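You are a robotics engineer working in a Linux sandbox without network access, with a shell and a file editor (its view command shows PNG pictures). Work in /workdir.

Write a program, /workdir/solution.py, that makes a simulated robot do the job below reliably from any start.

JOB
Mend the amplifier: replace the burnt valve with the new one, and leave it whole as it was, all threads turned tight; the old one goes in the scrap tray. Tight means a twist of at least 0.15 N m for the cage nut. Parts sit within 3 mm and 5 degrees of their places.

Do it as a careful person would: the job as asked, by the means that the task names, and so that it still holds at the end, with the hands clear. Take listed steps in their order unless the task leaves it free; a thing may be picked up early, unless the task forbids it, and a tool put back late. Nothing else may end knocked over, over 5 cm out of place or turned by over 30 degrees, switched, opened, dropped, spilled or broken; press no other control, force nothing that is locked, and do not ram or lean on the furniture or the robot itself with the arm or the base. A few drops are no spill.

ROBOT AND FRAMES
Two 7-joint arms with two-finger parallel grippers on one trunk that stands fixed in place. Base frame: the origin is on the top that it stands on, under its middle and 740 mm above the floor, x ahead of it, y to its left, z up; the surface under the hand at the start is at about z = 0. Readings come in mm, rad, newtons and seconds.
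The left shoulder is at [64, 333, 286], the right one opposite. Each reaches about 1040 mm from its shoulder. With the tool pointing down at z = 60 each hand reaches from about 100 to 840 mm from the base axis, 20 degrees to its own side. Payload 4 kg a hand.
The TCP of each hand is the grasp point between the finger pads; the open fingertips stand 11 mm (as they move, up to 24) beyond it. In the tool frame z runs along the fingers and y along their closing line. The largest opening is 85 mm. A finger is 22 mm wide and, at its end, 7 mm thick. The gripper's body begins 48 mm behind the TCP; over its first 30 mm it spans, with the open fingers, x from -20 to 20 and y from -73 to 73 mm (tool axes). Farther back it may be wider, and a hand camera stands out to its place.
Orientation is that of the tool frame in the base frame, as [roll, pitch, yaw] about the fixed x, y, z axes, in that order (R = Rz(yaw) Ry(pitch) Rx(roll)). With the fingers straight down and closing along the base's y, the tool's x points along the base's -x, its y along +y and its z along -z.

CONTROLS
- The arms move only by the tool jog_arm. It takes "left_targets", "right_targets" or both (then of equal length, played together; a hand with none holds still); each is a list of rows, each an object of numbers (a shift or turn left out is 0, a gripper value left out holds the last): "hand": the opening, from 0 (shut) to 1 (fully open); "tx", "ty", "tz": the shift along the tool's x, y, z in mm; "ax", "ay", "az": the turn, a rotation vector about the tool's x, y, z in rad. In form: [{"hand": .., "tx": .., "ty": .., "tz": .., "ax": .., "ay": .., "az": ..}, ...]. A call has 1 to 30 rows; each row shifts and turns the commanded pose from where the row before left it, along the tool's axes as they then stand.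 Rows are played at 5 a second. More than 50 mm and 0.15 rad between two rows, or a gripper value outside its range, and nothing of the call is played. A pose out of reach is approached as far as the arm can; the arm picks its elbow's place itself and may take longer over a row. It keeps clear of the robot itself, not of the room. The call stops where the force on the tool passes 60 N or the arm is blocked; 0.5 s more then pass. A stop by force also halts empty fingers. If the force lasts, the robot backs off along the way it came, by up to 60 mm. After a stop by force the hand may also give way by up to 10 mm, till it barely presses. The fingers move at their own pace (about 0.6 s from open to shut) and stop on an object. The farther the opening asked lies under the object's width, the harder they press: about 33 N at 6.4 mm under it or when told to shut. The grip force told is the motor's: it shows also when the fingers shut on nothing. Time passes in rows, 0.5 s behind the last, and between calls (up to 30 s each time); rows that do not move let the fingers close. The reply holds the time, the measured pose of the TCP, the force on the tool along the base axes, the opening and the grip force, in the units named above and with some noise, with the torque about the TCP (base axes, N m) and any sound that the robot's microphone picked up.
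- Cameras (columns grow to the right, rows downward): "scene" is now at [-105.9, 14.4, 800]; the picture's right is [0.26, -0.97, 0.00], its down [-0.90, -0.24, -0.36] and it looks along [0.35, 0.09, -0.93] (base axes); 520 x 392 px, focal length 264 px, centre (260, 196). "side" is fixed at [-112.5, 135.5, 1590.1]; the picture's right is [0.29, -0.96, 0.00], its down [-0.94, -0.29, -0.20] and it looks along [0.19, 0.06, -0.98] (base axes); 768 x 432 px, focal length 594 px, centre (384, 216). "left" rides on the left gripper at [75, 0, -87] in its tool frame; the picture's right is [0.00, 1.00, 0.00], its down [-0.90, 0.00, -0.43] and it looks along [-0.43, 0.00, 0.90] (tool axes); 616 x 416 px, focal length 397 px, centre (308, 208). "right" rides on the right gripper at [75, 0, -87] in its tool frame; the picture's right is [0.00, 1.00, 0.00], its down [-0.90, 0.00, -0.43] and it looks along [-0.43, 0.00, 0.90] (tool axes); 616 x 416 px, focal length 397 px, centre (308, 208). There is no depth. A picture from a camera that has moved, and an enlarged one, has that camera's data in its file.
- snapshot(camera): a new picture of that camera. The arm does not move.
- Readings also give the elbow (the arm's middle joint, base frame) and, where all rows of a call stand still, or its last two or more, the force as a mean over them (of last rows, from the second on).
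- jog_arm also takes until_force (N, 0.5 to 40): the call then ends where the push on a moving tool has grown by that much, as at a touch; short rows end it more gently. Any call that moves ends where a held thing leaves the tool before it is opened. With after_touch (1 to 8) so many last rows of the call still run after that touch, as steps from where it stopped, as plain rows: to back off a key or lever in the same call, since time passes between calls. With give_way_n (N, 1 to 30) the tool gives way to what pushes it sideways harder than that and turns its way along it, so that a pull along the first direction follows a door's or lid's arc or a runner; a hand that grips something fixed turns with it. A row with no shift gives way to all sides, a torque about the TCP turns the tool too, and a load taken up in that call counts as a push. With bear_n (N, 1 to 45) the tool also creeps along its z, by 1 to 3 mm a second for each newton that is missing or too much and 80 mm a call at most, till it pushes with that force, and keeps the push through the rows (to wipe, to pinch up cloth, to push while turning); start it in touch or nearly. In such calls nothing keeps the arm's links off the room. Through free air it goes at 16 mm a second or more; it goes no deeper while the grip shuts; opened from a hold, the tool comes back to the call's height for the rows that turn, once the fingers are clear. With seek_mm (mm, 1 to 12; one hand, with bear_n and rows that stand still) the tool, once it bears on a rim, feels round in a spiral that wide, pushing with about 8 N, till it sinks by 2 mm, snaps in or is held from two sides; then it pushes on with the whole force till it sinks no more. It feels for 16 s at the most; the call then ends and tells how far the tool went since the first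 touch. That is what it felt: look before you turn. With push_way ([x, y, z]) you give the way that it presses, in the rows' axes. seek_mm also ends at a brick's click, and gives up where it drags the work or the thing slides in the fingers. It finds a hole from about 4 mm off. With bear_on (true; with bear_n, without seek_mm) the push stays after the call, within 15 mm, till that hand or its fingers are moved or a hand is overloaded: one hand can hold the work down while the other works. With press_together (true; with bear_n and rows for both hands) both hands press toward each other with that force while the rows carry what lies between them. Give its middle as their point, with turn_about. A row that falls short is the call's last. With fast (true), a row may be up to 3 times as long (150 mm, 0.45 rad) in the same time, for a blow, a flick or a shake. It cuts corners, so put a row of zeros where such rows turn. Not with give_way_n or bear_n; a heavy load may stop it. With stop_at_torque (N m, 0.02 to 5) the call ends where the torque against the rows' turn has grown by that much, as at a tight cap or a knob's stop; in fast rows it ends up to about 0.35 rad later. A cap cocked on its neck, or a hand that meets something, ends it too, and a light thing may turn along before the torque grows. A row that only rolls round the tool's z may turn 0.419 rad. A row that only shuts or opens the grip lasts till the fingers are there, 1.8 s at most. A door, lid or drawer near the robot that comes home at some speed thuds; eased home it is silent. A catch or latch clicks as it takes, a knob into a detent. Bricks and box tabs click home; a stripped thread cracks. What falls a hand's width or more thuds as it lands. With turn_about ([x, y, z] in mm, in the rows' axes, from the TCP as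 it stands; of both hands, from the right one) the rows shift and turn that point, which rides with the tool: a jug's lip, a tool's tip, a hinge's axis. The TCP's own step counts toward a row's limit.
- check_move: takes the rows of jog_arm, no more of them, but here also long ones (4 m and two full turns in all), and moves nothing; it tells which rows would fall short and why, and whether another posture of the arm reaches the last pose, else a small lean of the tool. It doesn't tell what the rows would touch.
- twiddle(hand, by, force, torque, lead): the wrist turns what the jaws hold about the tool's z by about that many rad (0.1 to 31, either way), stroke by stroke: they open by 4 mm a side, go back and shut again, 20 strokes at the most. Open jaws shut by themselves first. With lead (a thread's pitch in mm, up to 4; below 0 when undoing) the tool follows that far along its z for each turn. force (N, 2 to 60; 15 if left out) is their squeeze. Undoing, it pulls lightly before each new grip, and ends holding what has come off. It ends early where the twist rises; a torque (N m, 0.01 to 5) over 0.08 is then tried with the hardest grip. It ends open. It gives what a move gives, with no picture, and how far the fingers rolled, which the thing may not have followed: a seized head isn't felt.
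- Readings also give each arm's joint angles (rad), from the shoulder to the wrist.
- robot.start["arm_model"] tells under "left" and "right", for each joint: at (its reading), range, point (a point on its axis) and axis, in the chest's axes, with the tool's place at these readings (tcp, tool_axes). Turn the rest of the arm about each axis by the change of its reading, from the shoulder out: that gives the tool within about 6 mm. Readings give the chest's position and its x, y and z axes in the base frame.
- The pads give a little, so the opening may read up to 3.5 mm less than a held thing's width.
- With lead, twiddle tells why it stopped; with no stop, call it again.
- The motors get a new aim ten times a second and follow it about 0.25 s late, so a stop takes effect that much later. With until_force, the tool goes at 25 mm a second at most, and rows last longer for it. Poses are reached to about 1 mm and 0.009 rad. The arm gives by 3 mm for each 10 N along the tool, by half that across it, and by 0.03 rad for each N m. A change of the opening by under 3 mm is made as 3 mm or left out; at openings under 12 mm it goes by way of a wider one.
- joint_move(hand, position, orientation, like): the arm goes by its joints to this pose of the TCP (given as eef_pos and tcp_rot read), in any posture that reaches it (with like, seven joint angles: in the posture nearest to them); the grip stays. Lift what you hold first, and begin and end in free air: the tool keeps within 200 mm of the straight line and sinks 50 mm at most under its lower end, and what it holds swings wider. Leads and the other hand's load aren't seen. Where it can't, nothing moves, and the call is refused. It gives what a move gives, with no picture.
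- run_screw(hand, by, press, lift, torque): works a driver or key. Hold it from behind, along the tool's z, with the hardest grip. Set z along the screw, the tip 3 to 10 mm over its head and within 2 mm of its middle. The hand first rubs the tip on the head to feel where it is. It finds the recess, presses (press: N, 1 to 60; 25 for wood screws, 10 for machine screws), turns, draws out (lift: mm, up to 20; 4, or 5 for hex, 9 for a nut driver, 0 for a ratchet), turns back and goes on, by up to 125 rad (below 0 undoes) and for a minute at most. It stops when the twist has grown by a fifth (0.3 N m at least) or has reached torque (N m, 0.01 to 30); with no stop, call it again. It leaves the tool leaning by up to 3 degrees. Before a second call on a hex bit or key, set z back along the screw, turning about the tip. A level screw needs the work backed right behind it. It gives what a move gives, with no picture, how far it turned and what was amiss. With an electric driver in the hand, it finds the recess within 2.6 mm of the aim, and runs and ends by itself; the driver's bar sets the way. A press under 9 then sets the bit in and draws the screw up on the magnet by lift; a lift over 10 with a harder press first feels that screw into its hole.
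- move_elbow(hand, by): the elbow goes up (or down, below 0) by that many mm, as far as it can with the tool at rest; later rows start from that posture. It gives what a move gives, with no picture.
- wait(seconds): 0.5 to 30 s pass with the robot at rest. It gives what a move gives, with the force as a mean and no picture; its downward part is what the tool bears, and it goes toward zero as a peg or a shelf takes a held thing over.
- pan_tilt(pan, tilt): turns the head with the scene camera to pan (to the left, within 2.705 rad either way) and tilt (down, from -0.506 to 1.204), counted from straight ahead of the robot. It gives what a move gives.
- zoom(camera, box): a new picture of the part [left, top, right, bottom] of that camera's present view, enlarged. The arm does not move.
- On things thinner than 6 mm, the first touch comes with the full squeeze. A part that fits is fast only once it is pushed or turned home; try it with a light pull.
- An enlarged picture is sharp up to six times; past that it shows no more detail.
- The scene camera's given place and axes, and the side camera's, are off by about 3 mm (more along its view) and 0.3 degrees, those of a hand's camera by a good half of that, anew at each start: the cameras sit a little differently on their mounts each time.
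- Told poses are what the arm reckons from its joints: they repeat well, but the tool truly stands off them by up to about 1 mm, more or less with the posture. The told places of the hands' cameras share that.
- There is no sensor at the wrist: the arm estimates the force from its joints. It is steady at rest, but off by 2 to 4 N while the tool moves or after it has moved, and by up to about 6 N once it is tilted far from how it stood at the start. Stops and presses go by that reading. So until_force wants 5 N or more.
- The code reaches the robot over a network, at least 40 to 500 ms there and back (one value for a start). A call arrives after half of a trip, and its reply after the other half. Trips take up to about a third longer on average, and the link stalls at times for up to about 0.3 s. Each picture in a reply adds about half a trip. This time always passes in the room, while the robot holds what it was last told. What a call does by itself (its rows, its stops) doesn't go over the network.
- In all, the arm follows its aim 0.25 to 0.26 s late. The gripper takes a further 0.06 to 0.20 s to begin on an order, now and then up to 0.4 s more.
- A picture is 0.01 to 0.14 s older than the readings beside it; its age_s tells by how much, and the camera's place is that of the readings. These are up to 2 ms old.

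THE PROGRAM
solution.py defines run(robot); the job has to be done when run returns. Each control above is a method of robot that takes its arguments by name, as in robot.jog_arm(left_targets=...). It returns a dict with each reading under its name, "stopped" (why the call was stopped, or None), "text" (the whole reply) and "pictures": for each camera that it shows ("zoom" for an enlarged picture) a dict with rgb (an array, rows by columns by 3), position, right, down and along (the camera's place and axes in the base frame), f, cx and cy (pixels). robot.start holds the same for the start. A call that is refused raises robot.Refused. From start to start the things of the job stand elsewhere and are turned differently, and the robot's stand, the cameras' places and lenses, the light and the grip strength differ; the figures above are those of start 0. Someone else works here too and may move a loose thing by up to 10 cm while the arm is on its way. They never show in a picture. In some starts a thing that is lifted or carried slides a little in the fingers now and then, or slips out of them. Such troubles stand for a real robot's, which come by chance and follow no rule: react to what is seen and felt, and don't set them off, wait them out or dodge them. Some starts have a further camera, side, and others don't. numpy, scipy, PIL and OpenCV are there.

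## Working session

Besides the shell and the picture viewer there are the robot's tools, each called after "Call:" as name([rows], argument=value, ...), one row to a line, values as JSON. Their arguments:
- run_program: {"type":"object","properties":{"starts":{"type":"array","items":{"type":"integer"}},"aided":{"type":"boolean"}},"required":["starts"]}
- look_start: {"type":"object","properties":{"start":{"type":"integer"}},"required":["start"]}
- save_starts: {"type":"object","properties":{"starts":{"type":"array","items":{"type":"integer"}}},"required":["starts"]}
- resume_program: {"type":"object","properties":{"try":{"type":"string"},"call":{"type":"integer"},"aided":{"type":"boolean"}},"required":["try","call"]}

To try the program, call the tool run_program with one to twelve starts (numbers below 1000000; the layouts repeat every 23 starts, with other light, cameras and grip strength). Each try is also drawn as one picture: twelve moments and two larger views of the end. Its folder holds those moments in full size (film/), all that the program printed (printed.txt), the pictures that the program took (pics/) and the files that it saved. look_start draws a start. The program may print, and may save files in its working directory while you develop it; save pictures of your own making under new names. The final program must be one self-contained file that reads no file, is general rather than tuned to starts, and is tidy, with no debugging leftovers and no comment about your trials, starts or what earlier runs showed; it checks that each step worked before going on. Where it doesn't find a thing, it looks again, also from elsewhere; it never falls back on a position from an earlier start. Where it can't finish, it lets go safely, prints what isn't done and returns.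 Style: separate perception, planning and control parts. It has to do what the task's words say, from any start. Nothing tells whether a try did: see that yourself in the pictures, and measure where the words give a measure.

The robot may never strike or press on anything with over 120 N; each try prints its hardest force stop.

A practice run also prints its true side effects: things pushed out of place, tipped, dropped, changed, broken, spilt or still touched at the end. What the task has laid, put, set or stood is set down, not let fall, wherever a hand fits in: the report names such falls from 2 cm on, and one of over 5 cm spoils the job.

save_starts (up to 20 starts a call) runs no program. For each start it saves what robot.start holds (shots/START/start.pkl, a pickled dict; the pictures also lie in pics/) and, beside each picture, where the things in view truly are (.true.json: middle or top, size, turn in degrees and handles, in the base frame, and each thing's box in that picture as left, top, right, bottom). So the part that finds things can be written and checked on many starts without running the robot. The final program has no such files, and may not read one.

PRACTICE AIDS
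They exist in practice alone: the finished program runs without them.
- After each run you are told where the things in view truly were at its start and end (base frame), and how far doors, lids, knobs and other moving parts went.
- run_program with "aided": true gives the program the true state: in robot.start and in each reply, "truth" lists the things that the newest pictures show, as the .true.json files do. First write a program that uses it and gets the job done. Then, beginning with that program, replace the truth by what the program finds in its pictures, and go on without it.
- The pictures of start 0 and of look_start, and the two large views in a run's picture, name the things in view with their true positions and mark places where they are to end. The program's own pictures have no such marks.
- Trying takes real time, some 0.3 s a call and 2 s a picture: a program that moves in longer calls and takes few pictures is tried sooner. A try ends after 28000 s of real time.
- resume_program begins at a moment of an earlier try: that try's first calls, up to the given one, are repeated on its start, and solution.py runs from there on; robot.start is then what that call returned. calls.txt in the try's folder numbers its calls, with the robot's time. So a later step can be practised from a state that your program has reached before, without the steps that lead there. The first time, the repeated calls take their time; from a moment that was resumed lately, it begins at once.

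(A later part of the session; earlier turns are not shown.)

View /tmp/m.png

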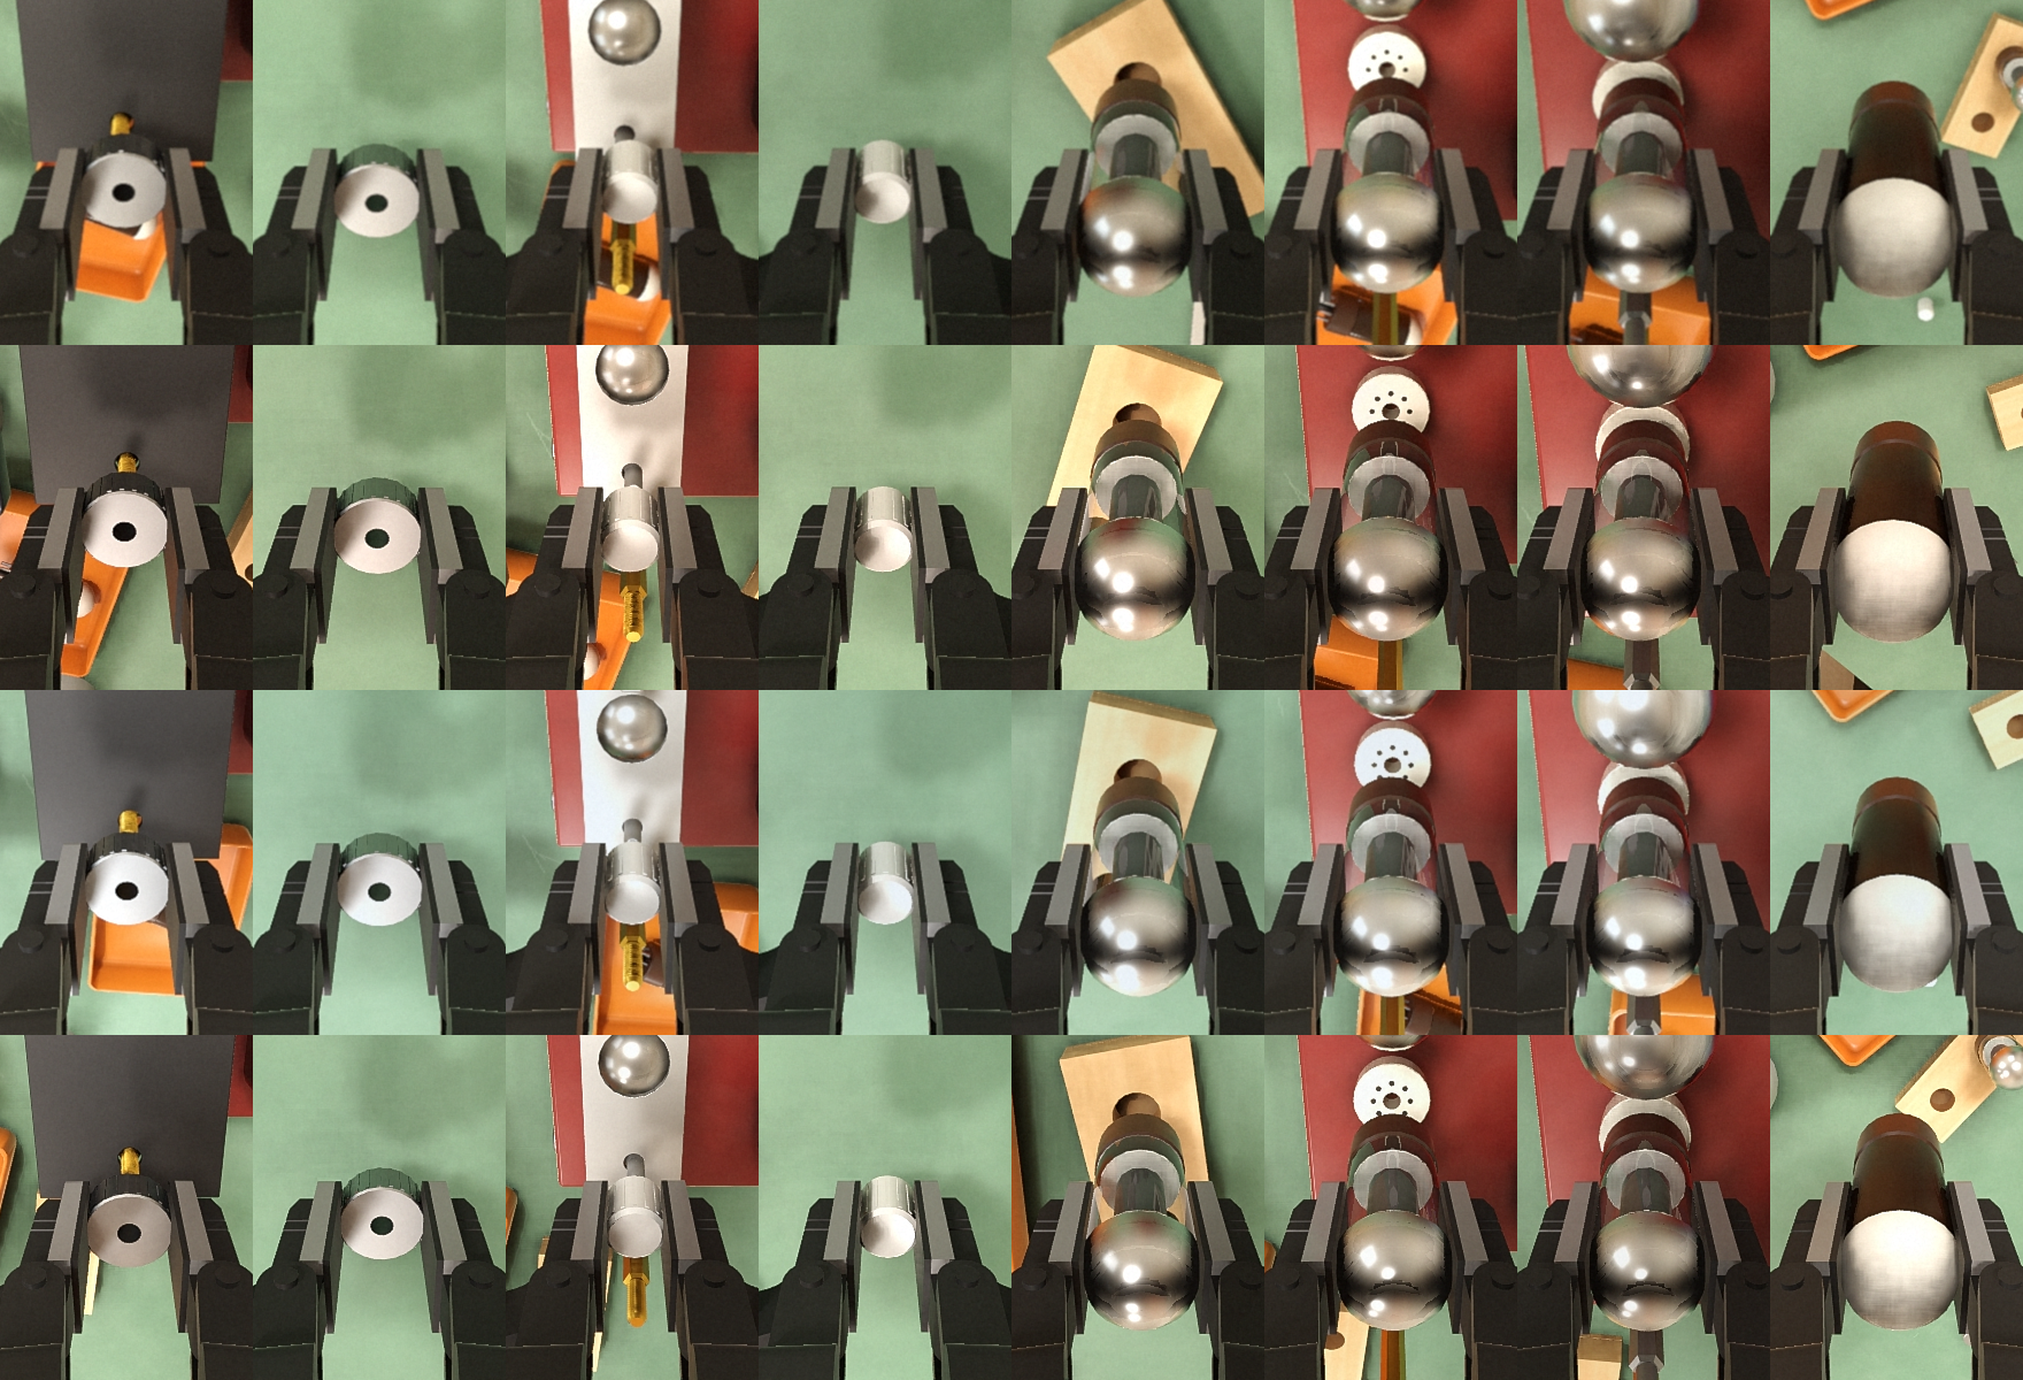

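```bash
cd /workdir; ls; ls dev; ls runs | tail -30; wc -l dev/x1.py; cat dev/x1.py
```

```text
dev
pics
runs
shots
solution.py
start0
e1.py
e10.py
e11.py
e12.py
e13.py
e2.py
e3.py
e4.py
e5.py
e6.py
e7.py
e8.py
e9.py
kin.py
layouts.json
lib0.py
mont.py
util.py
x1.py
xs.py
008_start0
009_start0
010_start0
011_start0
012_start0
013_start0
014_start0
015_start0
016_start0
017_start0
018_start0
019_start1
019_start2
019_start3
020_start0
021_start0
022_start1
022_start11
022_start3
022_start6
023_start6
023_start7
024_start11
024_start14
024_start16
024_start21
024_start3
024_start4
024_start5
024_start7
253 dev/x1.py
import numpy as np, json, time
from scipy.spatial.transform import Rotation
np.set_printoptions(precision=1, suppress=True, linewidth=200)

import builtins
LOG = None
def print(*a):
    global LOG
    LOG = LOG or open('log.txt', 'w')
    builtins.print(*a, file=LOG, flush=True)
class Trouble(Exception): pass

def attitude(yaw, tilt=0., roll=0.):
    return (Rotation.from_euler('ZY', [yaw, -tilt], degrees=True).as_matrix() @ np.diag([1., -1., -1.])
            @ Rotation.from_euler('z', roll, degrees=True).as_matrix())

class Arm:
    def __init__(s, robot, side):
        s.robot, s.side = robot, side
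        s.reply = robot.start
        s.p = s.position; s.R = s.rotation
        s.angles = np.array([np.degrees(np.arctan2(s.R[1,0], s.R[0,0])) % 360, 0, 0])
    def read(s, k): return np.array(s.reply[f'{s.side}_{k}'], float)
    position = property(lambda s: s.read('eef_pos'))
    rotation = property(lambda s: Rotation.from_euler('xyz', s.read('tcp_rot')).as_matrix())
    force = property(lambda s: s.read('ft_force'))
    width = property(lambda s: float(s.read('gripper_width')))
    def call(s, name, **k):
        r = s.reply = getattr(s.robot, name)(**k)
        extra = [l for l in r['text'].split('\n') if not l.startswith(('left_', 'right_', 'chest', 'head', 'clock', 'stopped')) and 'joints allow' not in l]
        print(f"  [{r['clock']}] {name} {[x for x in k if 'targets' not in x]} p={s.position} aim={s.p} F={s.force} M={s.read('moment').tolist()} w={s.width} g={s.read('finger_force')} q={s.read('joint angles')}", r['stopped'] or '', extra or '')
        return r
    def play(s, rows, **k):
        return s.call('jog_arm', **{f'{s.side}_targets': rows}, **k)
    def rows(s, points, step=45., hand=None):
        rows = []
        for w in points:
            p1 = np.array(w[:3], float); a1 = s.angles.copy(); a1[:len(w)-3] = w[3:]
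            p0, a0 = s.p, s.angles; pure = np.linalg.norm(p1-p0) < 0.2 and not a1[1:].any() and not a0[1:].any()
            n = int(max(1, np.ceil(np.linalg.norm(p1-p0)/step), np.ceil(np.abs(a1-a0).sum()/(23. if pure else 8.))))
            for i in range(1, n+1):
                p, R = p0+(p1-p0)*i/n, attitude(*(a0+(a1-a0)*i/n))
                v = np.r_[s.R.T @ (p-s.p), Rotation.from_matrix(s.R.T @ R).as_rotvec()]
                v = np.r_[v[:3].round(1), v[3:].round(3)]
                if pure and abs(v[5]) > 0.14: v[:5] = 0
                rows.append(dict(zip(('tx','ty','tz','ax','ay','az'), map(float, v))))
                s.p, s.R = s.p+s.R @ v[:3], s.R @ Rotation.from_rotvec(v[3:]).as_matrix()
            s.angles = a1
        if hand is not None: rows[0]['hand'] = hand/85.
        return rows
    def move(s, *points, step=45., hand=None, **k):
        rows = s.rows(points, step, hand)
        while rows:
            r = s.play(rows[:30], **k); rows = rows[30:]
            if 'out of reach' in r['text']: raise Trouble('reach')
            if r['stopped']:
                if 'until_force' not in k or 'left' in r['stopped']: 
                    print('STOPPED', r['stopped'])
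                    s.p = s.position
                else: s.p = np.r_[s.p[:2], s.position[2]-s.force[2]/3.3]
                return True
        return False
    def to_z(s, z, **k): return s.move([*s.p[:2], z], **k)
    def grip(s, mm): return s.play([{'hand': mm/85.}])
    def heard(s, what): return any(what in l for l in s.reply['text'].split('\n') if l.startswith('heard'))

class Exp:
    def __init__(s, robot):
        s.robot = robot; s.a = Arm(robot, 'right'); s.l = Arm(robot, 'left'); s.known = {}; s.n = 0
        s.note(robot.start['truth'])
    def note(s, truth):
        s.truth = truth
        for t in truth:
            c = np.array(t.get('centre', t.get('top')))
            if t['name'] in ('amplifier chassis', 'scrap tray', 'valve stand', 'amplifier leaflet'):
                o = s.known.get(t['name'])
                if o and (np.abs(np.array(o.get('centre', o.get('top')))-c)[:2].max() > 1.5 or abs(o['yaw']-t['yaw']) > 1.5): print('MOVED', o, t)
            s.known[t['name']] = t
    def snap(s, tag, cam='right', box=None):
        r = s.robot.zoom(camera=cam, box=box) if box else s.robot.snapshot(camera=cam)
        p = r['pictures']['zoom' if box else cam]
        s.note(r['truth']); s.n += 1
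        from PIL import Image
        name = f's{s.n:03d}_{tag}'
        Image.fromarray(p['rgb']).save(name+'.png')
        d = {k: np.asarray(v).tolist() for k, v in p.items() if k != 'rgb'}
        d['truth'] = r['truth']; d['tcp'] = s.a.position.tolist(); d['R'] = s.a.rotation.tolist(); d['width'] = s.a.width
        json.dump(d, open(name+'.json', 'w'))
        return p
    def find(s, name, near):
        c = [t for t in s.truth if t['name'] == name]
        if not c or min(np.hypot(*(np.array(t['centre'][:2])-near[:2])) for t in c) > 30:
            print('NOTSEEN', name, near, c); s.snap('lost', 'scene')
            c = [t for t in s.truth if t['name'] == name]
        t = min(c, key=lambda t: np.hypot(*(np.array(t['centre'][:2])-near[:2])))
        if np.hypot(*(np.array(t['centre'][:2])-near[:2])) > 3 or t['tilt'] > 3: print('OFF', name, near, t)
        return t
    def inhand(s, name, tag):
        s.snap(tag)
        c = [t for t in s.truth if t['name'] == name]
        if not c: print('INHAND', tag, 'not seen', s.a.width); return None
        t = min(c, key=lambda t: np.linalg.norm(np.array(t['centre'])-s.a.position))
        d = s.a.rotation.T @ (np.array(t['centre'])-s.a.position)
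        print('INHAND', tag, d, 'tilt', t['tilt'], 'yaw', round((t['yaw']-s.a.angles[0]) % 360), 'w', s.a.width)
        return d, t
    def amp(s, u, v=0.):
        y = np.radians(s.yaw)
        return s.c + u*np.array([np.cos(y), np.sin(y)]) + v*np.array([np.sin(y), -np.cos(y)])
    def carry(s, name, xy, yaw, high, z):
        a = s.a
        s.inhand(name, name.replace(' ', '')+'_lifted')
        a.to_z(high if a.p[0] < 350 else min(high, 315), step=30)
        a.move([*xy, high if xy[0] < 350 else min(high, 315), yaw]); a.to_z(z, step=30)
        r = s.inhand(name, name.replace(' ', '')+'_carried')
        if r is None or np.linalg.norm(r[0]) > 100:
            s.snap('slipped', 'scene'); print('SLIPPED', name, s.truth); raise Trouble('slipped')
        return r
    def park(s, name, xy, z, high=250, opening=45):
        a = s.a
        s.carry(name, xy, 90, high, z+25)
        a.to_z(z-8, step=3, until_force=6)
        a.to_z(a.position[2]+0.3)
        a.grip(opening); a.to_z(z+70); s.snap(name.replace(' ', '')+'_parked'); s.find(name, np.array(xy))
    def fetch(s, name, xy, z, opening, high=250, yaw=90):
        a = s.a
        a.to_z(high); a.move([*xy, high, yaw], hand=85); a.to_z(z+90)
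        for _ in range(3):
            s.snap(name.replace(' ', '')+'_find'); t = s.find(name, np.array(xy)); 
            far = np.hypot(*(np.array(t['centre'][:2])-a.p[:2])) > 5; xy = t['centre'][:2]
            if 'cage' in name and 'nut' not in name or name == 'valve clamp': yaw = yaw+(t['yaw']-yaw+90) % 180-90
            if not far: break
            a.move([*xy, z+90, yaw])
        a.move([*xy, z+35, yaw], hand=opening)
        s.snap(name.replace(' ', '')+'_near'); s.find(name, np.array(xy))
        a.to_z(z, step=5, until_force=8); a.grip(0); s.inhand(name, name.replace(' ', '')+'_grip')
        a.to_z(z+30, step=10)
    def span(s, xy):
        d = np.array([64, 333])-xy
        hi = np.degrees(np.arctan2(d[1], d[0]))-42 if np.linalg.norm(d) < 210 else 175
        return hi-183.3, hi
    def strokes(s, sign, n, stop=None):
        a = s.a
        for i in range(n):
            rows = [{'hand': 21/85}]+[{'az': sign*0.4, 'tz': sign*0.1*(k % 8 < 5)} for k in range(8)]
            r = a.play(rows, **({'stop_at_torque': stop} if stop else {}))
            a.p = a.p-[0, 0, sign*0.5]
            if r['stopped']:
                print('STROKE STOP', i, r['stopped']); return True
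            if 'out of reach' in r['text']: raise Trouble('stroke reach')
            if i < n-1 or sign > 0: a.play([{'hand': 34/85}]+[{'az': -sign*0.4}]*8)
            else: a.angles[0] += 183.35; a.R = a.R @ Rotation.from_rotvec([0, 0, -3.2]).as_matrix()
    def unscrew(s, u, spot):
        a = s.a; xy = s.amp(u); lo, hi = s.span(xy)
        a.to_z(260); a.move([*xy, 260, min(s.yaw, hi)], hand=85); s.snap('nut_a')
        a.move([*xy, 245, hi]); s.snap('nut_b')
        a.move([*xy, 245, lo], hand=50); s.snap('nut_c')
        a.to_z(203, step=5, until_force=8); s.snap('nut_d')
        a.grip(0); s.strokes(-1, 13)
        for k in range(5):
            z0 = a.p[2]
            if not a.to_z(z0+14, step=2, until_force=7): break
            print('NUT STILL ON', k); a.to_z(z0); a.grip(34); a.move([*a.p, lo]); s.strokes(-1, 1)
        s.park('cage nut', spot, 27); a.to_z(250); a.call('move_elbow', hand='right', by=300)
    def yaw_at(s, xy): return min(s.yaw, s.span(xy)[1])
    def pull(s, name, z, opening, xy):
        a = s.a
        a.to_z(250); a.move([*xy, 250, s.yaw_at(xy)], hand=opening); s.snap(name.replace(' ', '')+'_over'); a.to_z(z+35); s.snap(name.replace(' ', '')+'_near')
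        a.to_z(z, step=5, until_force=8); s.snap(name.replace(' ', '')+'_open'); a.grip(0); s.inhand(name, name.replace(' ', '')+'_grip')
        peak = 0
        for i in range(9):
            a.to_z(a.p[2]+2.5); f = -a.force[2]; peak = max(peak, f)
            if a.position[2] > z+7 and f < 8: break
        print('PULL', name, peak, 'grip', a.read('finger_force'))
        a.to_z(z+30, step=10)
    def press(s, name, limit):
        a = s.a; peak = 0; z0 = a.position[2]
        for i in range(16):
            a.to_z(a.p[2]-1.5); peak = max(peak, a.force[2])
            if a.heard('snap') or a.force[2] > limit: break
        print('PRESS', name, peak, 'snap', a.heard('snap'), 'from', z0, 'to', a.position[2]); s.inhand(name, name.replace(' ', '')+'_pressed')
        for i in range(4):
            if a.force[2] < 3: break
            a.to_z(a.p[2]+a.force[2]/3.3*0.9, step=2)
    def seat(s, name, xy, z, high=250, hover=22):
        a = s.a
        d, t = s.carry(name, xy, s.yaw_at(xy) if name in ('cage nut', 'clamp cap') else s.yaw, high, z+hover)
        off = (a.rotation @ d)[:2]
        if np.linalg.norm(off) > 1.8: print('SHIFT', off); a.move([*(xy-off), a.p[2]])
        a.to_z(z-6, step=2, until_force=6)
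        print('SEAT', name, a.position[2], 'expected', z, a.force); s.inhand(name, name.replace(' ', '')+'_seated')
    def overview(s, tag):
        a = s.a
        a.to_z(max(a.p[2], 250)); a.move([*s.amp(35), 290, s.yaw], hand=85); s.snap(tag)
    def run(s):
        a = s.a
        s.l.move([min(s.l.p[0], 300), *s.l.p[1:]]); s.l.call('joint_move',hand='left',position=[220,560,430],orientation=Rotation.from_matrix(attitude(220)).as_euler('xyz').tolist(),like=[0.7,-0.43,1.06,1.56,0.38,1.79,2.84])
        s.robot.pan_tilt(pan=-0.1, tilt=1.2)
        s.snap('survey', 'scene')
        cage = s.known['valve cage']; nuts = sorted([np.array(t['centre'][:2]) for t in s.truth if t['name'] == 'cage nut'], key=lambda c: c[1])
        s.c = (nuts[0]+nuts[1]+cage['centre'][:2])/3; d = nuts[1]-nuts[0]; s.yaw = np.degrees(np.arctan2(d[1], d[0]))
        a.move([300, -60, 350, 120]); a.move([*s.amp(35), 290, s.yaw], hand=85); s.snap('amp')
        nut_spot = {-96: [440, -270], 96: [440, -340]}; cap_spot = {-64: [510, -270], 64: [510, -340]}; cage_spot = [520, -30]; clamp_spot = [370, -320]
        for u in (-96, 96): s.unscrew(u, nut_spot[u])
        s.overview('amp_nonuts')
        a.move([*s.c, 250, s.yaw], hand=40); s.snap('cage_over'); a.to_z(205, step=5, until_force=8); a.grip(0); s.inhand('valve cage', 'cage_grip')
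        a.to_z(345, step=15); s.park('valve cage', cage_spot, 150, 355, 40)
        s.overview('amp_nocage')
        for u in (-64, 64):
            s.pull('clamp cap', 173, 35, s.amp(u)); s.park('clamp cap', cap_spot[u], 27, opening=35)
        s.overview('amp_nocaps')
        a.move([*s.c, 210, s.yaw], hand=28); a.to_z(173, step=5, until_force=8); a.grip(0); s.inhand('valve clamp', 'clamp_grip')
        a.to_z(205, step=8); s.park('valve clamp', clamp_spot, 30, opening=28)
        s.overview('amp_noclamp')
        b = np.array(s.known['burnt valve']['centre'][:2]); ub = 28*np.sign((b-s.c) @ (s.amp(1)-s.c)); print('BURNT', ub)
        s.pull('burnt valve', 130, 42, s.amp(ub))
        a.to_z(290, step=20)
        tr = s.known['scrap tray']; T = np.array(tr.get('top', tr.get('centre'))[:2]); V = np.array(s.known['new valve']['centre'][:2])
        def gap(y):
            e = np.array([np.cos(np.radians(y)), np.sin(np.radians(y))]); w = V-T
            return abs(e[0]*w[1]-e[1]*w[0])-abs(y-175)*0.5
        yaw = max(range(150, 196, 5), key=gap); e = np.array([np.cos(np.radians(yaw)), np.sin(np.radians(yaw))])
        a.move([*(T-70*e), 290, 140]); s.inhand('burnt valve', 'burnt_carried'); s.snap('tray_scene', 'scene')
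        a.move([*(T-50*e), 230, yaw, 55, 15]); s.snap('tray_tilted')
        tr = s.known['scrap tray']; T = np.array(tr.get('top', tr.get('centre'))[:2])
        a.move([*(T-20*e), 90]); s.snap('tray_near'); a.to_z(40, step=3, until_force=6); print('TRAY', a.position)
        a.to_z(a.position[2]+0.3); a.grip(45)
        a.move(a.p-a.R[:, 2]*30+[0, 0, 40]); a.to_z(240); s.snap('tray_done'); print('BURNT at', s.known['burnt valve'], s.known['scrap tray'])
        a.move([*(T-100*e), 260, 140, 0, 0])
        s.overview('amp_socket'); a.move([*s.amp(ub), 230, s.yaw]); s.snap('socket')
        nv = s.known['new valve']; 
        s.fetch('new valve', nv['centre'][:2], 83, 50, yaw=90)
        s.seat('new valve', s.amp(ub), 139, 290, 40); s.press('new valve', 38); a.grip(42); a.to_z(200); s.snap('valve_in'); print('VALVE', s.known['new valve'])
        s.fetch('valve clamp', clamp_spot, 30, 28); s.seat('valve clamp', s.c, 173); a.to_z(a.position[2]+.3); a.grip(28); a.to_z(240); s.snap('clamp_in')
        for u in (64, -64):
            s.fetch('clamp cap', cap_spot[u], 27, 35); s.seat('clamp cap', s.amp(u), 175); s.press('clamp cap', 38); a.grip(32); a.to_z(215); s.snap('cap_in'); print('CAP', s.find('clamp cap', s.amp(u)))
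        s.overview('amp_caps')
        s.fetch('valve cage', cage_spot, 150, 40); s.seat('valve cage', s.c, 205, 355, 135); a.to_z(a.position[2]+.3); a.grip(40)
        s.overview('amp_cage')
        for u in (96, -96):
            s.fetch('cage nut', nut_spot[u], 27, 48); s.seat('cage nut', s.amp(u), 209)
            a.to_z(a.position[2]+.3); a.grip(36); xy = s.amp(u); az = np.degrees(np.arctan2(xy[1]+333, xy[0]-64))
            a.move([*a.p, s.span(xy)[1]]); a.to_z(208)
            s.strokes(1, 16, 0.22); s.snap('nut_turned'); print('NUT', s.find('cage nut', s.amp(u)))
            r = a.call('twiddle', hand='right', by=3, lead=1, torque=0.25)
            print('TWIDDLE', r['stopped']); s.snap('nut_tight'); print('NUT', s.find('cage nut', s.amp(u)))
            a.p = a.position; a.R = a.rotation; y = np.degrees(np.arctan2(a.R[1, 0], a.R[0, 0])); a.angles[0] = (y+130) % 360-130
            a.grip(45); a.to_z(250)
        s.overview('amp_end'); a.move([300, -150, 330, 90]); s.snap('end', 'scene'); print('DONE', a.reply['clock'])

def run(robot):
    e = Exp(robot)
    try: e.run()
    except Trouble as t: print('TROUBLE', t); builtins.print('TROUBLE', t)
```

```bash
cd /workdir; cat dev/util.py; cat dev/mont.py; cat dev/kin.py; cat dev/xs.py; ls runs/024_start14 | head -150
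```

```text
import numpy as np, cv2, json, pickle, glob
from PIL import Image
np.set_printoptions(precision=2, suppress=True, linewidth=200)
def load(path):
    base=path[:-4] if path.endswith('.png') else path
    d=json.load(open(base+'.json')); d['rgb']=np.array(Image.open(base+'.png').convert('RGB')); return d
def proj(p,X):
    X=np.asarray(X,float)-np.array(p['position'])
    z=X@np.array(p['along'])
    return np.stack([p['cx']+p['f']*(X@np.array(p['right']))/z, p['cy']+p['f']*(X@np.array(p['down']))/z],-1)
def ortho(p,z,x0,x1,y0,y1,res):
    xs=np.arange(x1,x0,-res); ys=np.arange(y1,y0,-res)
    X=np.stack([*np.meshgrid(xs,ys,indexing='ij'),np.full((len(xs),len(ys)),z)],-1)
    uv=(proj(p,X)-0.5).astype(np.float32)
    return cv2.remap(p['rgb'],uv[...,0],uv[...,1],cv2.INTER_LINEAR)
def sheet(ims,cols,out='/tmp/m.png'):
    h=max(i.shape[0] for i in ims); w=max(i.shape[1] for i in ims)
    W=np.zeros((h*((len(ims)+cols-1)//cols),w*cols,3),np.uint8)
    for k,i in enumerate(ims):
        if i.ndim==2: i=np.dstack([i]*3)
        W[h*(k//cols):h*(k//cols)+i.shape[0],w*(k%cols):w*(k%cols)+i.shape[1]]=i
    Image.fromarray(W).save(out)
import sys
from PIL import Image, ImageDraw
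cols=int(sys.argv[1]); fs=sys.argv[2:]
ims=[Image.open(f).convert('RGB') for f in fs]
w=max(i.width for i in ims); h=max(i.height for i in ims)
W=Image.new('RGB',(w*cols,h*((len(ims)+cols-1)//cols)))
for k,(i,f) in enumerate(zip(ims,fs)):
    W.paste(i,(w*(k%cols),h*(k//cols)))
    ImageDraw.Draw(W).text((w*(k%cols)+3,h*(k//cols)+2),'/'.join(f.split('/')[-2:]),fill=(255,255,0))
W.save('/tmp/m.png')
import numpy as np, pickle, json
from scipy.spatial.transform import Rotation as Rot
np.set_printoptions(precision=2, suppress=True, linewidth=200)
class Kin:
    def __init__(s, start, h):
        m=start['arm_model'][h]; c=np.array(start['chest position'])
        s.q0=np.array(m['at']); s.lim=np.array(m['range']); s.pt=np.array(m['point'])+c; s.ax=np.array(m['axis']); s.ax/=np.linalg.norm(s.ax,axis=1)[:,None]
        s.tcp=np.array(m['tcp'])+c; s.R=np.array(m['tool_axes']).T
    def fk(s,q):
        R=np.eye(3); t=np.zeros(3); P=[];A=[]
        for i in range(7):
            p=R@s.pt[i]+t; a=R@s.ax[i]; P.append(p);A.append(a)
            D=Rot.from_rotvec(a*(q[i]-s.q0[i])).as_matrix()
            R=D@R; t=D@(t-p)+p
        return R@s.tcp+t, R@s.R, np.array(P), np.array(A)
    def ik(s,p,R,q,it=60,pref=None):
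        q=np.array(q,float)
        for _ in range(it):
            pp,RR,P,A=s.fk(q)
            e=np.r_[(p-pp)/300, Rot.from_matrix(R@RR.T).as_rotvec()]
            J=np.vstack([np.cross(A,pp-P).T/300,A.T])
            Ji=J.T@np.linalg.inv(J@J.T+1e-4*np.eye(6))
            dq=Ji@e
            g=np.zeros(7); g[2]=-0.3*q[2]
            dq+=(np.eye(7)-Ji@J)@g
            q=np.clip(q+dq*min(1,0.4/np.abs(dq).max()),s.lim[:,0],s.lim[:,1])
        pp,RR,P,A=s.fk(q)
        return q,np.linalg.norm(pp-p),np.linalg.norm(Rot.from_matrix(R@RR.T).as_rotvec())
def down(yaw,tilt=0):
    return Rot.from_euler('z', yaw).as_matrix() @ Rot.from_euler('y',-tilt).as_matrix() @ np.diag([1., -1., -1.])
if __name__=='__main__':
    st=pickle.load(open('../shots/0/start.pkl','rb'))
    k=Kin(st,'right')
    print(k.fk([0.606, 0.424, -1.025, 1.777, 0.394, 1.166, -0.147])[:2])
    for T in [(30,-180),(55,-155),(90,-175),(135,-132),(183,-127),(154,-98)]:
        print('tray',T)
        for yaw in range(-60,241,20):
            y=np.radians(yaw)
            p=np.array([T[0]-25*np.cos(y),T[1]-25*np.sin(y),52])
            q=np.array([1.4,0,0,2.2,0,0.9,y-1.4])
            q,_,_=k.ik(p+[0,0,200],down(y),q,20)
            for f in np.linspace(0,1,5):
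                q,e,a=k.ik(p+[0,0,200*(1-f)],down(y,np.radians(55)*f),q,12)
            print('  ',yaw,q,round(e,1),round(a,2),k.fk(q)[2][[3,5]].round().tolist())
import sys,re,numpy as np
for d in sys.argv[1:]:
    print('==',d); out=[]; last=None
    for l in open(d+'/log.txt'):
        if l.startswith('  ['):
            if 'leant' in l or 'out of reach' in l or 'left the' in l or 'thud' in l or 'blocked' in l or 'crack' in l or 'slid' in l: out.append('\n!!'+re.sub(r'M=.*q=','q=',l.strip())[:380]+'\n')
            continue
        m=re.match(r'INHAND (\w+) \[(.*)\] tilt (\d+) yaw (\d+)',l)
        if m:
            v=np.array(m.group(2).split(),float); k,st=m.group(1).split('_'); t=int(m.group(3))
            if last is not None and st in('lifted','carried','seated','pressed') and last[0][-3:]==k[-3:] and (np.abs(v-last[1]).max()>2 or t>1): out.append(f'SLIDE {k} {st} {v-last[1]} tilt {t}')
            last=(k,v); continue
        l=re.sub(r"\{'name': '[a-z ]*', 'centre': (\[.*?\]), 'size': .*?\], 'yaw': (.*?), 'tilt': (\d+).*?\}",r'\1 \2 t\3',l.strip())
        out.append(re.sub(r'\s+',' ',l)[:150])
    print(' | '.join(out))
calls.txt
film
film.png
log.txt
pics
printed.txt
s001_survey.json
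s001_survey.png
s002_amp.json
s002_amp.png
s003_nut_a.json
s003_nut_a.png
s004_nut_b.json
s004_nut_b.png
s005_nut_c.json
s005_nut_c.png
s006_nut_d.json
s006_nut_d.png
s007_cagenut_lifted.json
s007_cagenut_lifted.png
s008_cagenut_carried.json
s008_cagenut_carried.png
s009_cagenut_parked.json
s009_cagenut_parked.png
s010_nut_a.json
s010_nut_a.png
s011_nut_b.json
s011_nut_b.png
s012_nut_c.json
s012_nut_c.png
s013_nut_d.json
s013_nut_d.png
s014_cagenut_lifted.json
s014_cagenut_lifted.png
s015_cagenut_carried.json
s015_cagenut_carried.png
s016_cagenut_parked.json
s016_cagenut_parked.png
s017_amp_nonuts.json
s017_amp_nonuts.png
s018_cage_over.json
s018_cage_over.png
s019_cage_grip.json
s019_cage_grip.png
s020_valvecage_lifted.json
s020_valvecage_lifted.png
s021_valvecage_carried.json
s021_valvecage_carried.png
s022_valvecage_parked.json
s022_valvecage_parked.png
s023_amp_nocage.json
s023_amp_nocage.png
s024_clampcap_over.json
s024_clampcap_over.png
s025_clampcap_near.json
s025_clampcap_near.png
s026_clampcap_open.json
s026_clampcap_open.png
s027_clampcap_grip.json
s027_clampcap_grip.png
s028_clampcap_lifted.json
s028_clampcap_lifted.png
s029_clampcap_carried.json
s029_clampcap_carried.png
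s030_clampcap_parked.json
s030_clampcap_parked.png
s031_clampcap_over.json
s031_clampcap_over.png
s032_clampcap_near.json
s032_clampcap_near.png
s033_clampcap_open.json
s033_clampcap_open.png
s034_clampcap_grip.json
s034_clampcap_grip.png
s035_clampcap_lifted.json
s035_clampcap_lifted.png
s036_clampcap_carried.json
s036_clampcap_carried.png
s037_clampcap_parked.json
s037_clampcap_parked.png
s038_amp_nocaps.json
s038_amp_nocaps.png
s039_clamp_grip.json
s039_clamp_grip.png
s040_valveclamp_lifted.json
s040_valveclamp_lifted.png
s041_valveclamp_carried.json
s041_valveclamp_carried.png
s042_valveclamp_parked.json
s042_valveclamp_parked.png
s043_amp_noclamp.json
s043_amp_noclamp.png
s044_burntvalve_over.json
s044_burntvalve_over.png
s045_burntvalve_near.json
s045_burntvalve_near.png
s046_burntvalve_open.json
s046_burntvalve_open.png
s047_burntvalve_grip.json
s047_burntvalve_grip.png
s048_burnt_carried.json
s048_burnt_carried.png
s049_tray_scene.json
s049_tray_scene.png
s050_tray_tilted.json
s050_tray_tilted.png
s051_tray_near.json
s051_tray_near.png
s052_tray_done.json
s052_tray_done.png
s053_amp_socket.json
s053_amp_socket.png
s054_socket.json
s054_socket.png
s055_newvalve_find.json
s055_newvalve_find.png
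s056_newvalve_near.json
s056_newvalve_near.png
s057_newvalve_grip.json
s057_newvalve_grip.png
s058_newvalve_lifted.json
s058_newvalve_lifted.png
s059_newvalve_carried.json
s059_newvalve_carried.png
s060_newvalve_seated.json
s060_newvalve_seated.png
s061_newvalve_pressed.json
s061_newvalve_pressed.png
s062_valve_in.json
s062_valve_in.png
s063_valveclamp_find.json
s063_valveclamp_find.png
s064_valveclamp_near.json
s064_valveclamp_near.png
s065_valveclamp_grip.json
s065_valveclamp_grip.png
s066_valveclamp_lifted.json
s066_valveclamp_lifted.png
s067_valveclamp_carried.json
s067_valveclamp_carried.png
s068_valveclamp_seated.json
s068_valveclamp_seated.png
s069_clamp_in.json
s069_clamp_in.png
s070_clampcap_find.json
s070_clampcap_find.png
s071_clampcap_near.json
s071_clampcap_near.png
s072_clampcap_grip.json
s072_clampcap_grip.png
```

```bash
cd /workdir; python3 dev/mont.py 3 runs/024_start14/s001_survey.png runs/024_start14/s002_amp.png runs/024_start14/s003_nut_a.png runs/024_start14/s005_nut_c.png runs/024_start14/s017_amp_nonuts.png runs/024_start14/s023_amp_nocage.png runs/024_start14/s038_amp_nocaps.png runs/024_start14/s043_amp_noclamp.png runs/024_start14/s053_amp_socket.png; cat runs/024_start14/s002_amp.json | python3 -m json.tool --compact | head -c 3000
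```

```text
{"position":[156.4,253.0,378.4],"right":[0.9999,-0.0122,0.0041],"down":[-0.0128,-0.9039,0.4276],"along":[-0.0015,-0.4276,-0.9039],"f":396.6,"cx":308.0,"cy":208.0,"age_s":0.015,"truth":[{"name":"amplifier chassis","centre":[197.0,143.0,94.0],"size":[260.0,184.0,188.0],"yaw":-91.0,"tilt":0,"foot_top_z":[0.0,188.0]},{"name":"valve cage","centre":[154.0,143.0,128.0],"size":[226.0,68.0,145.0],"yaw":-91.0,"tilt":0,"foot_top_z":[55.0,200.0]},{"name":"new valve","centre":[344.0,-45.0,55.0],"size":[31.0,31.0,90.0],"yaw":167.0,"tilt":0,"foot_top_z":[10.0,100.0]},{"name":"cage nut","centre":[156.0,239.0,184.0],"size":[25.0,24.0,15.0],"yaw":-91.0,"tilt":0,"foot_top_z":[176.0,191.0]},{"name":"cage nut","centre":[153.0,47.0,184.0],"size":[25.0,24.0,15.0],"yaw":-91.0,"tilt":0,"foot_top_z":[176.0,191.0]},{"name":"scrap tray","top":[183.0,-127.0,2.0],"size":[150.0,110.0],"yaw":-96.0},{"name":"amplifier leaflet","centre":[417.0,397.0,133.0],"size":[420.0,193.0,265.0],"yaw":-89.0,"tilt":0,"foot_top_z":[0.0,265.0]},{"name":"scrap tray","centre":[183.0,-127.0,18.0],"size":[160.0,120.0,35.0],"yaw":-96.0,"tilt":0,"foot_top_z":[0.0,35.0]},{"name":"valve stand","centre":[337.0,-74.0,11.0],"size":[120.0,54.0,22.0],"yaw":-103.0,"tilt":0,"foot_top_z":[0.0,22.0]}],"tcp":[155.4,178.0,290.3],"R":[[0.01179600013158275,0.9999290995986985,0.0016279301679740469],[0.9999259244603551,-0.011800815872325421,0.0029809959496458673],[0.002999995500002025,0.0015926457495540796,-0.9999942317366218]],"width":85.2}
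```

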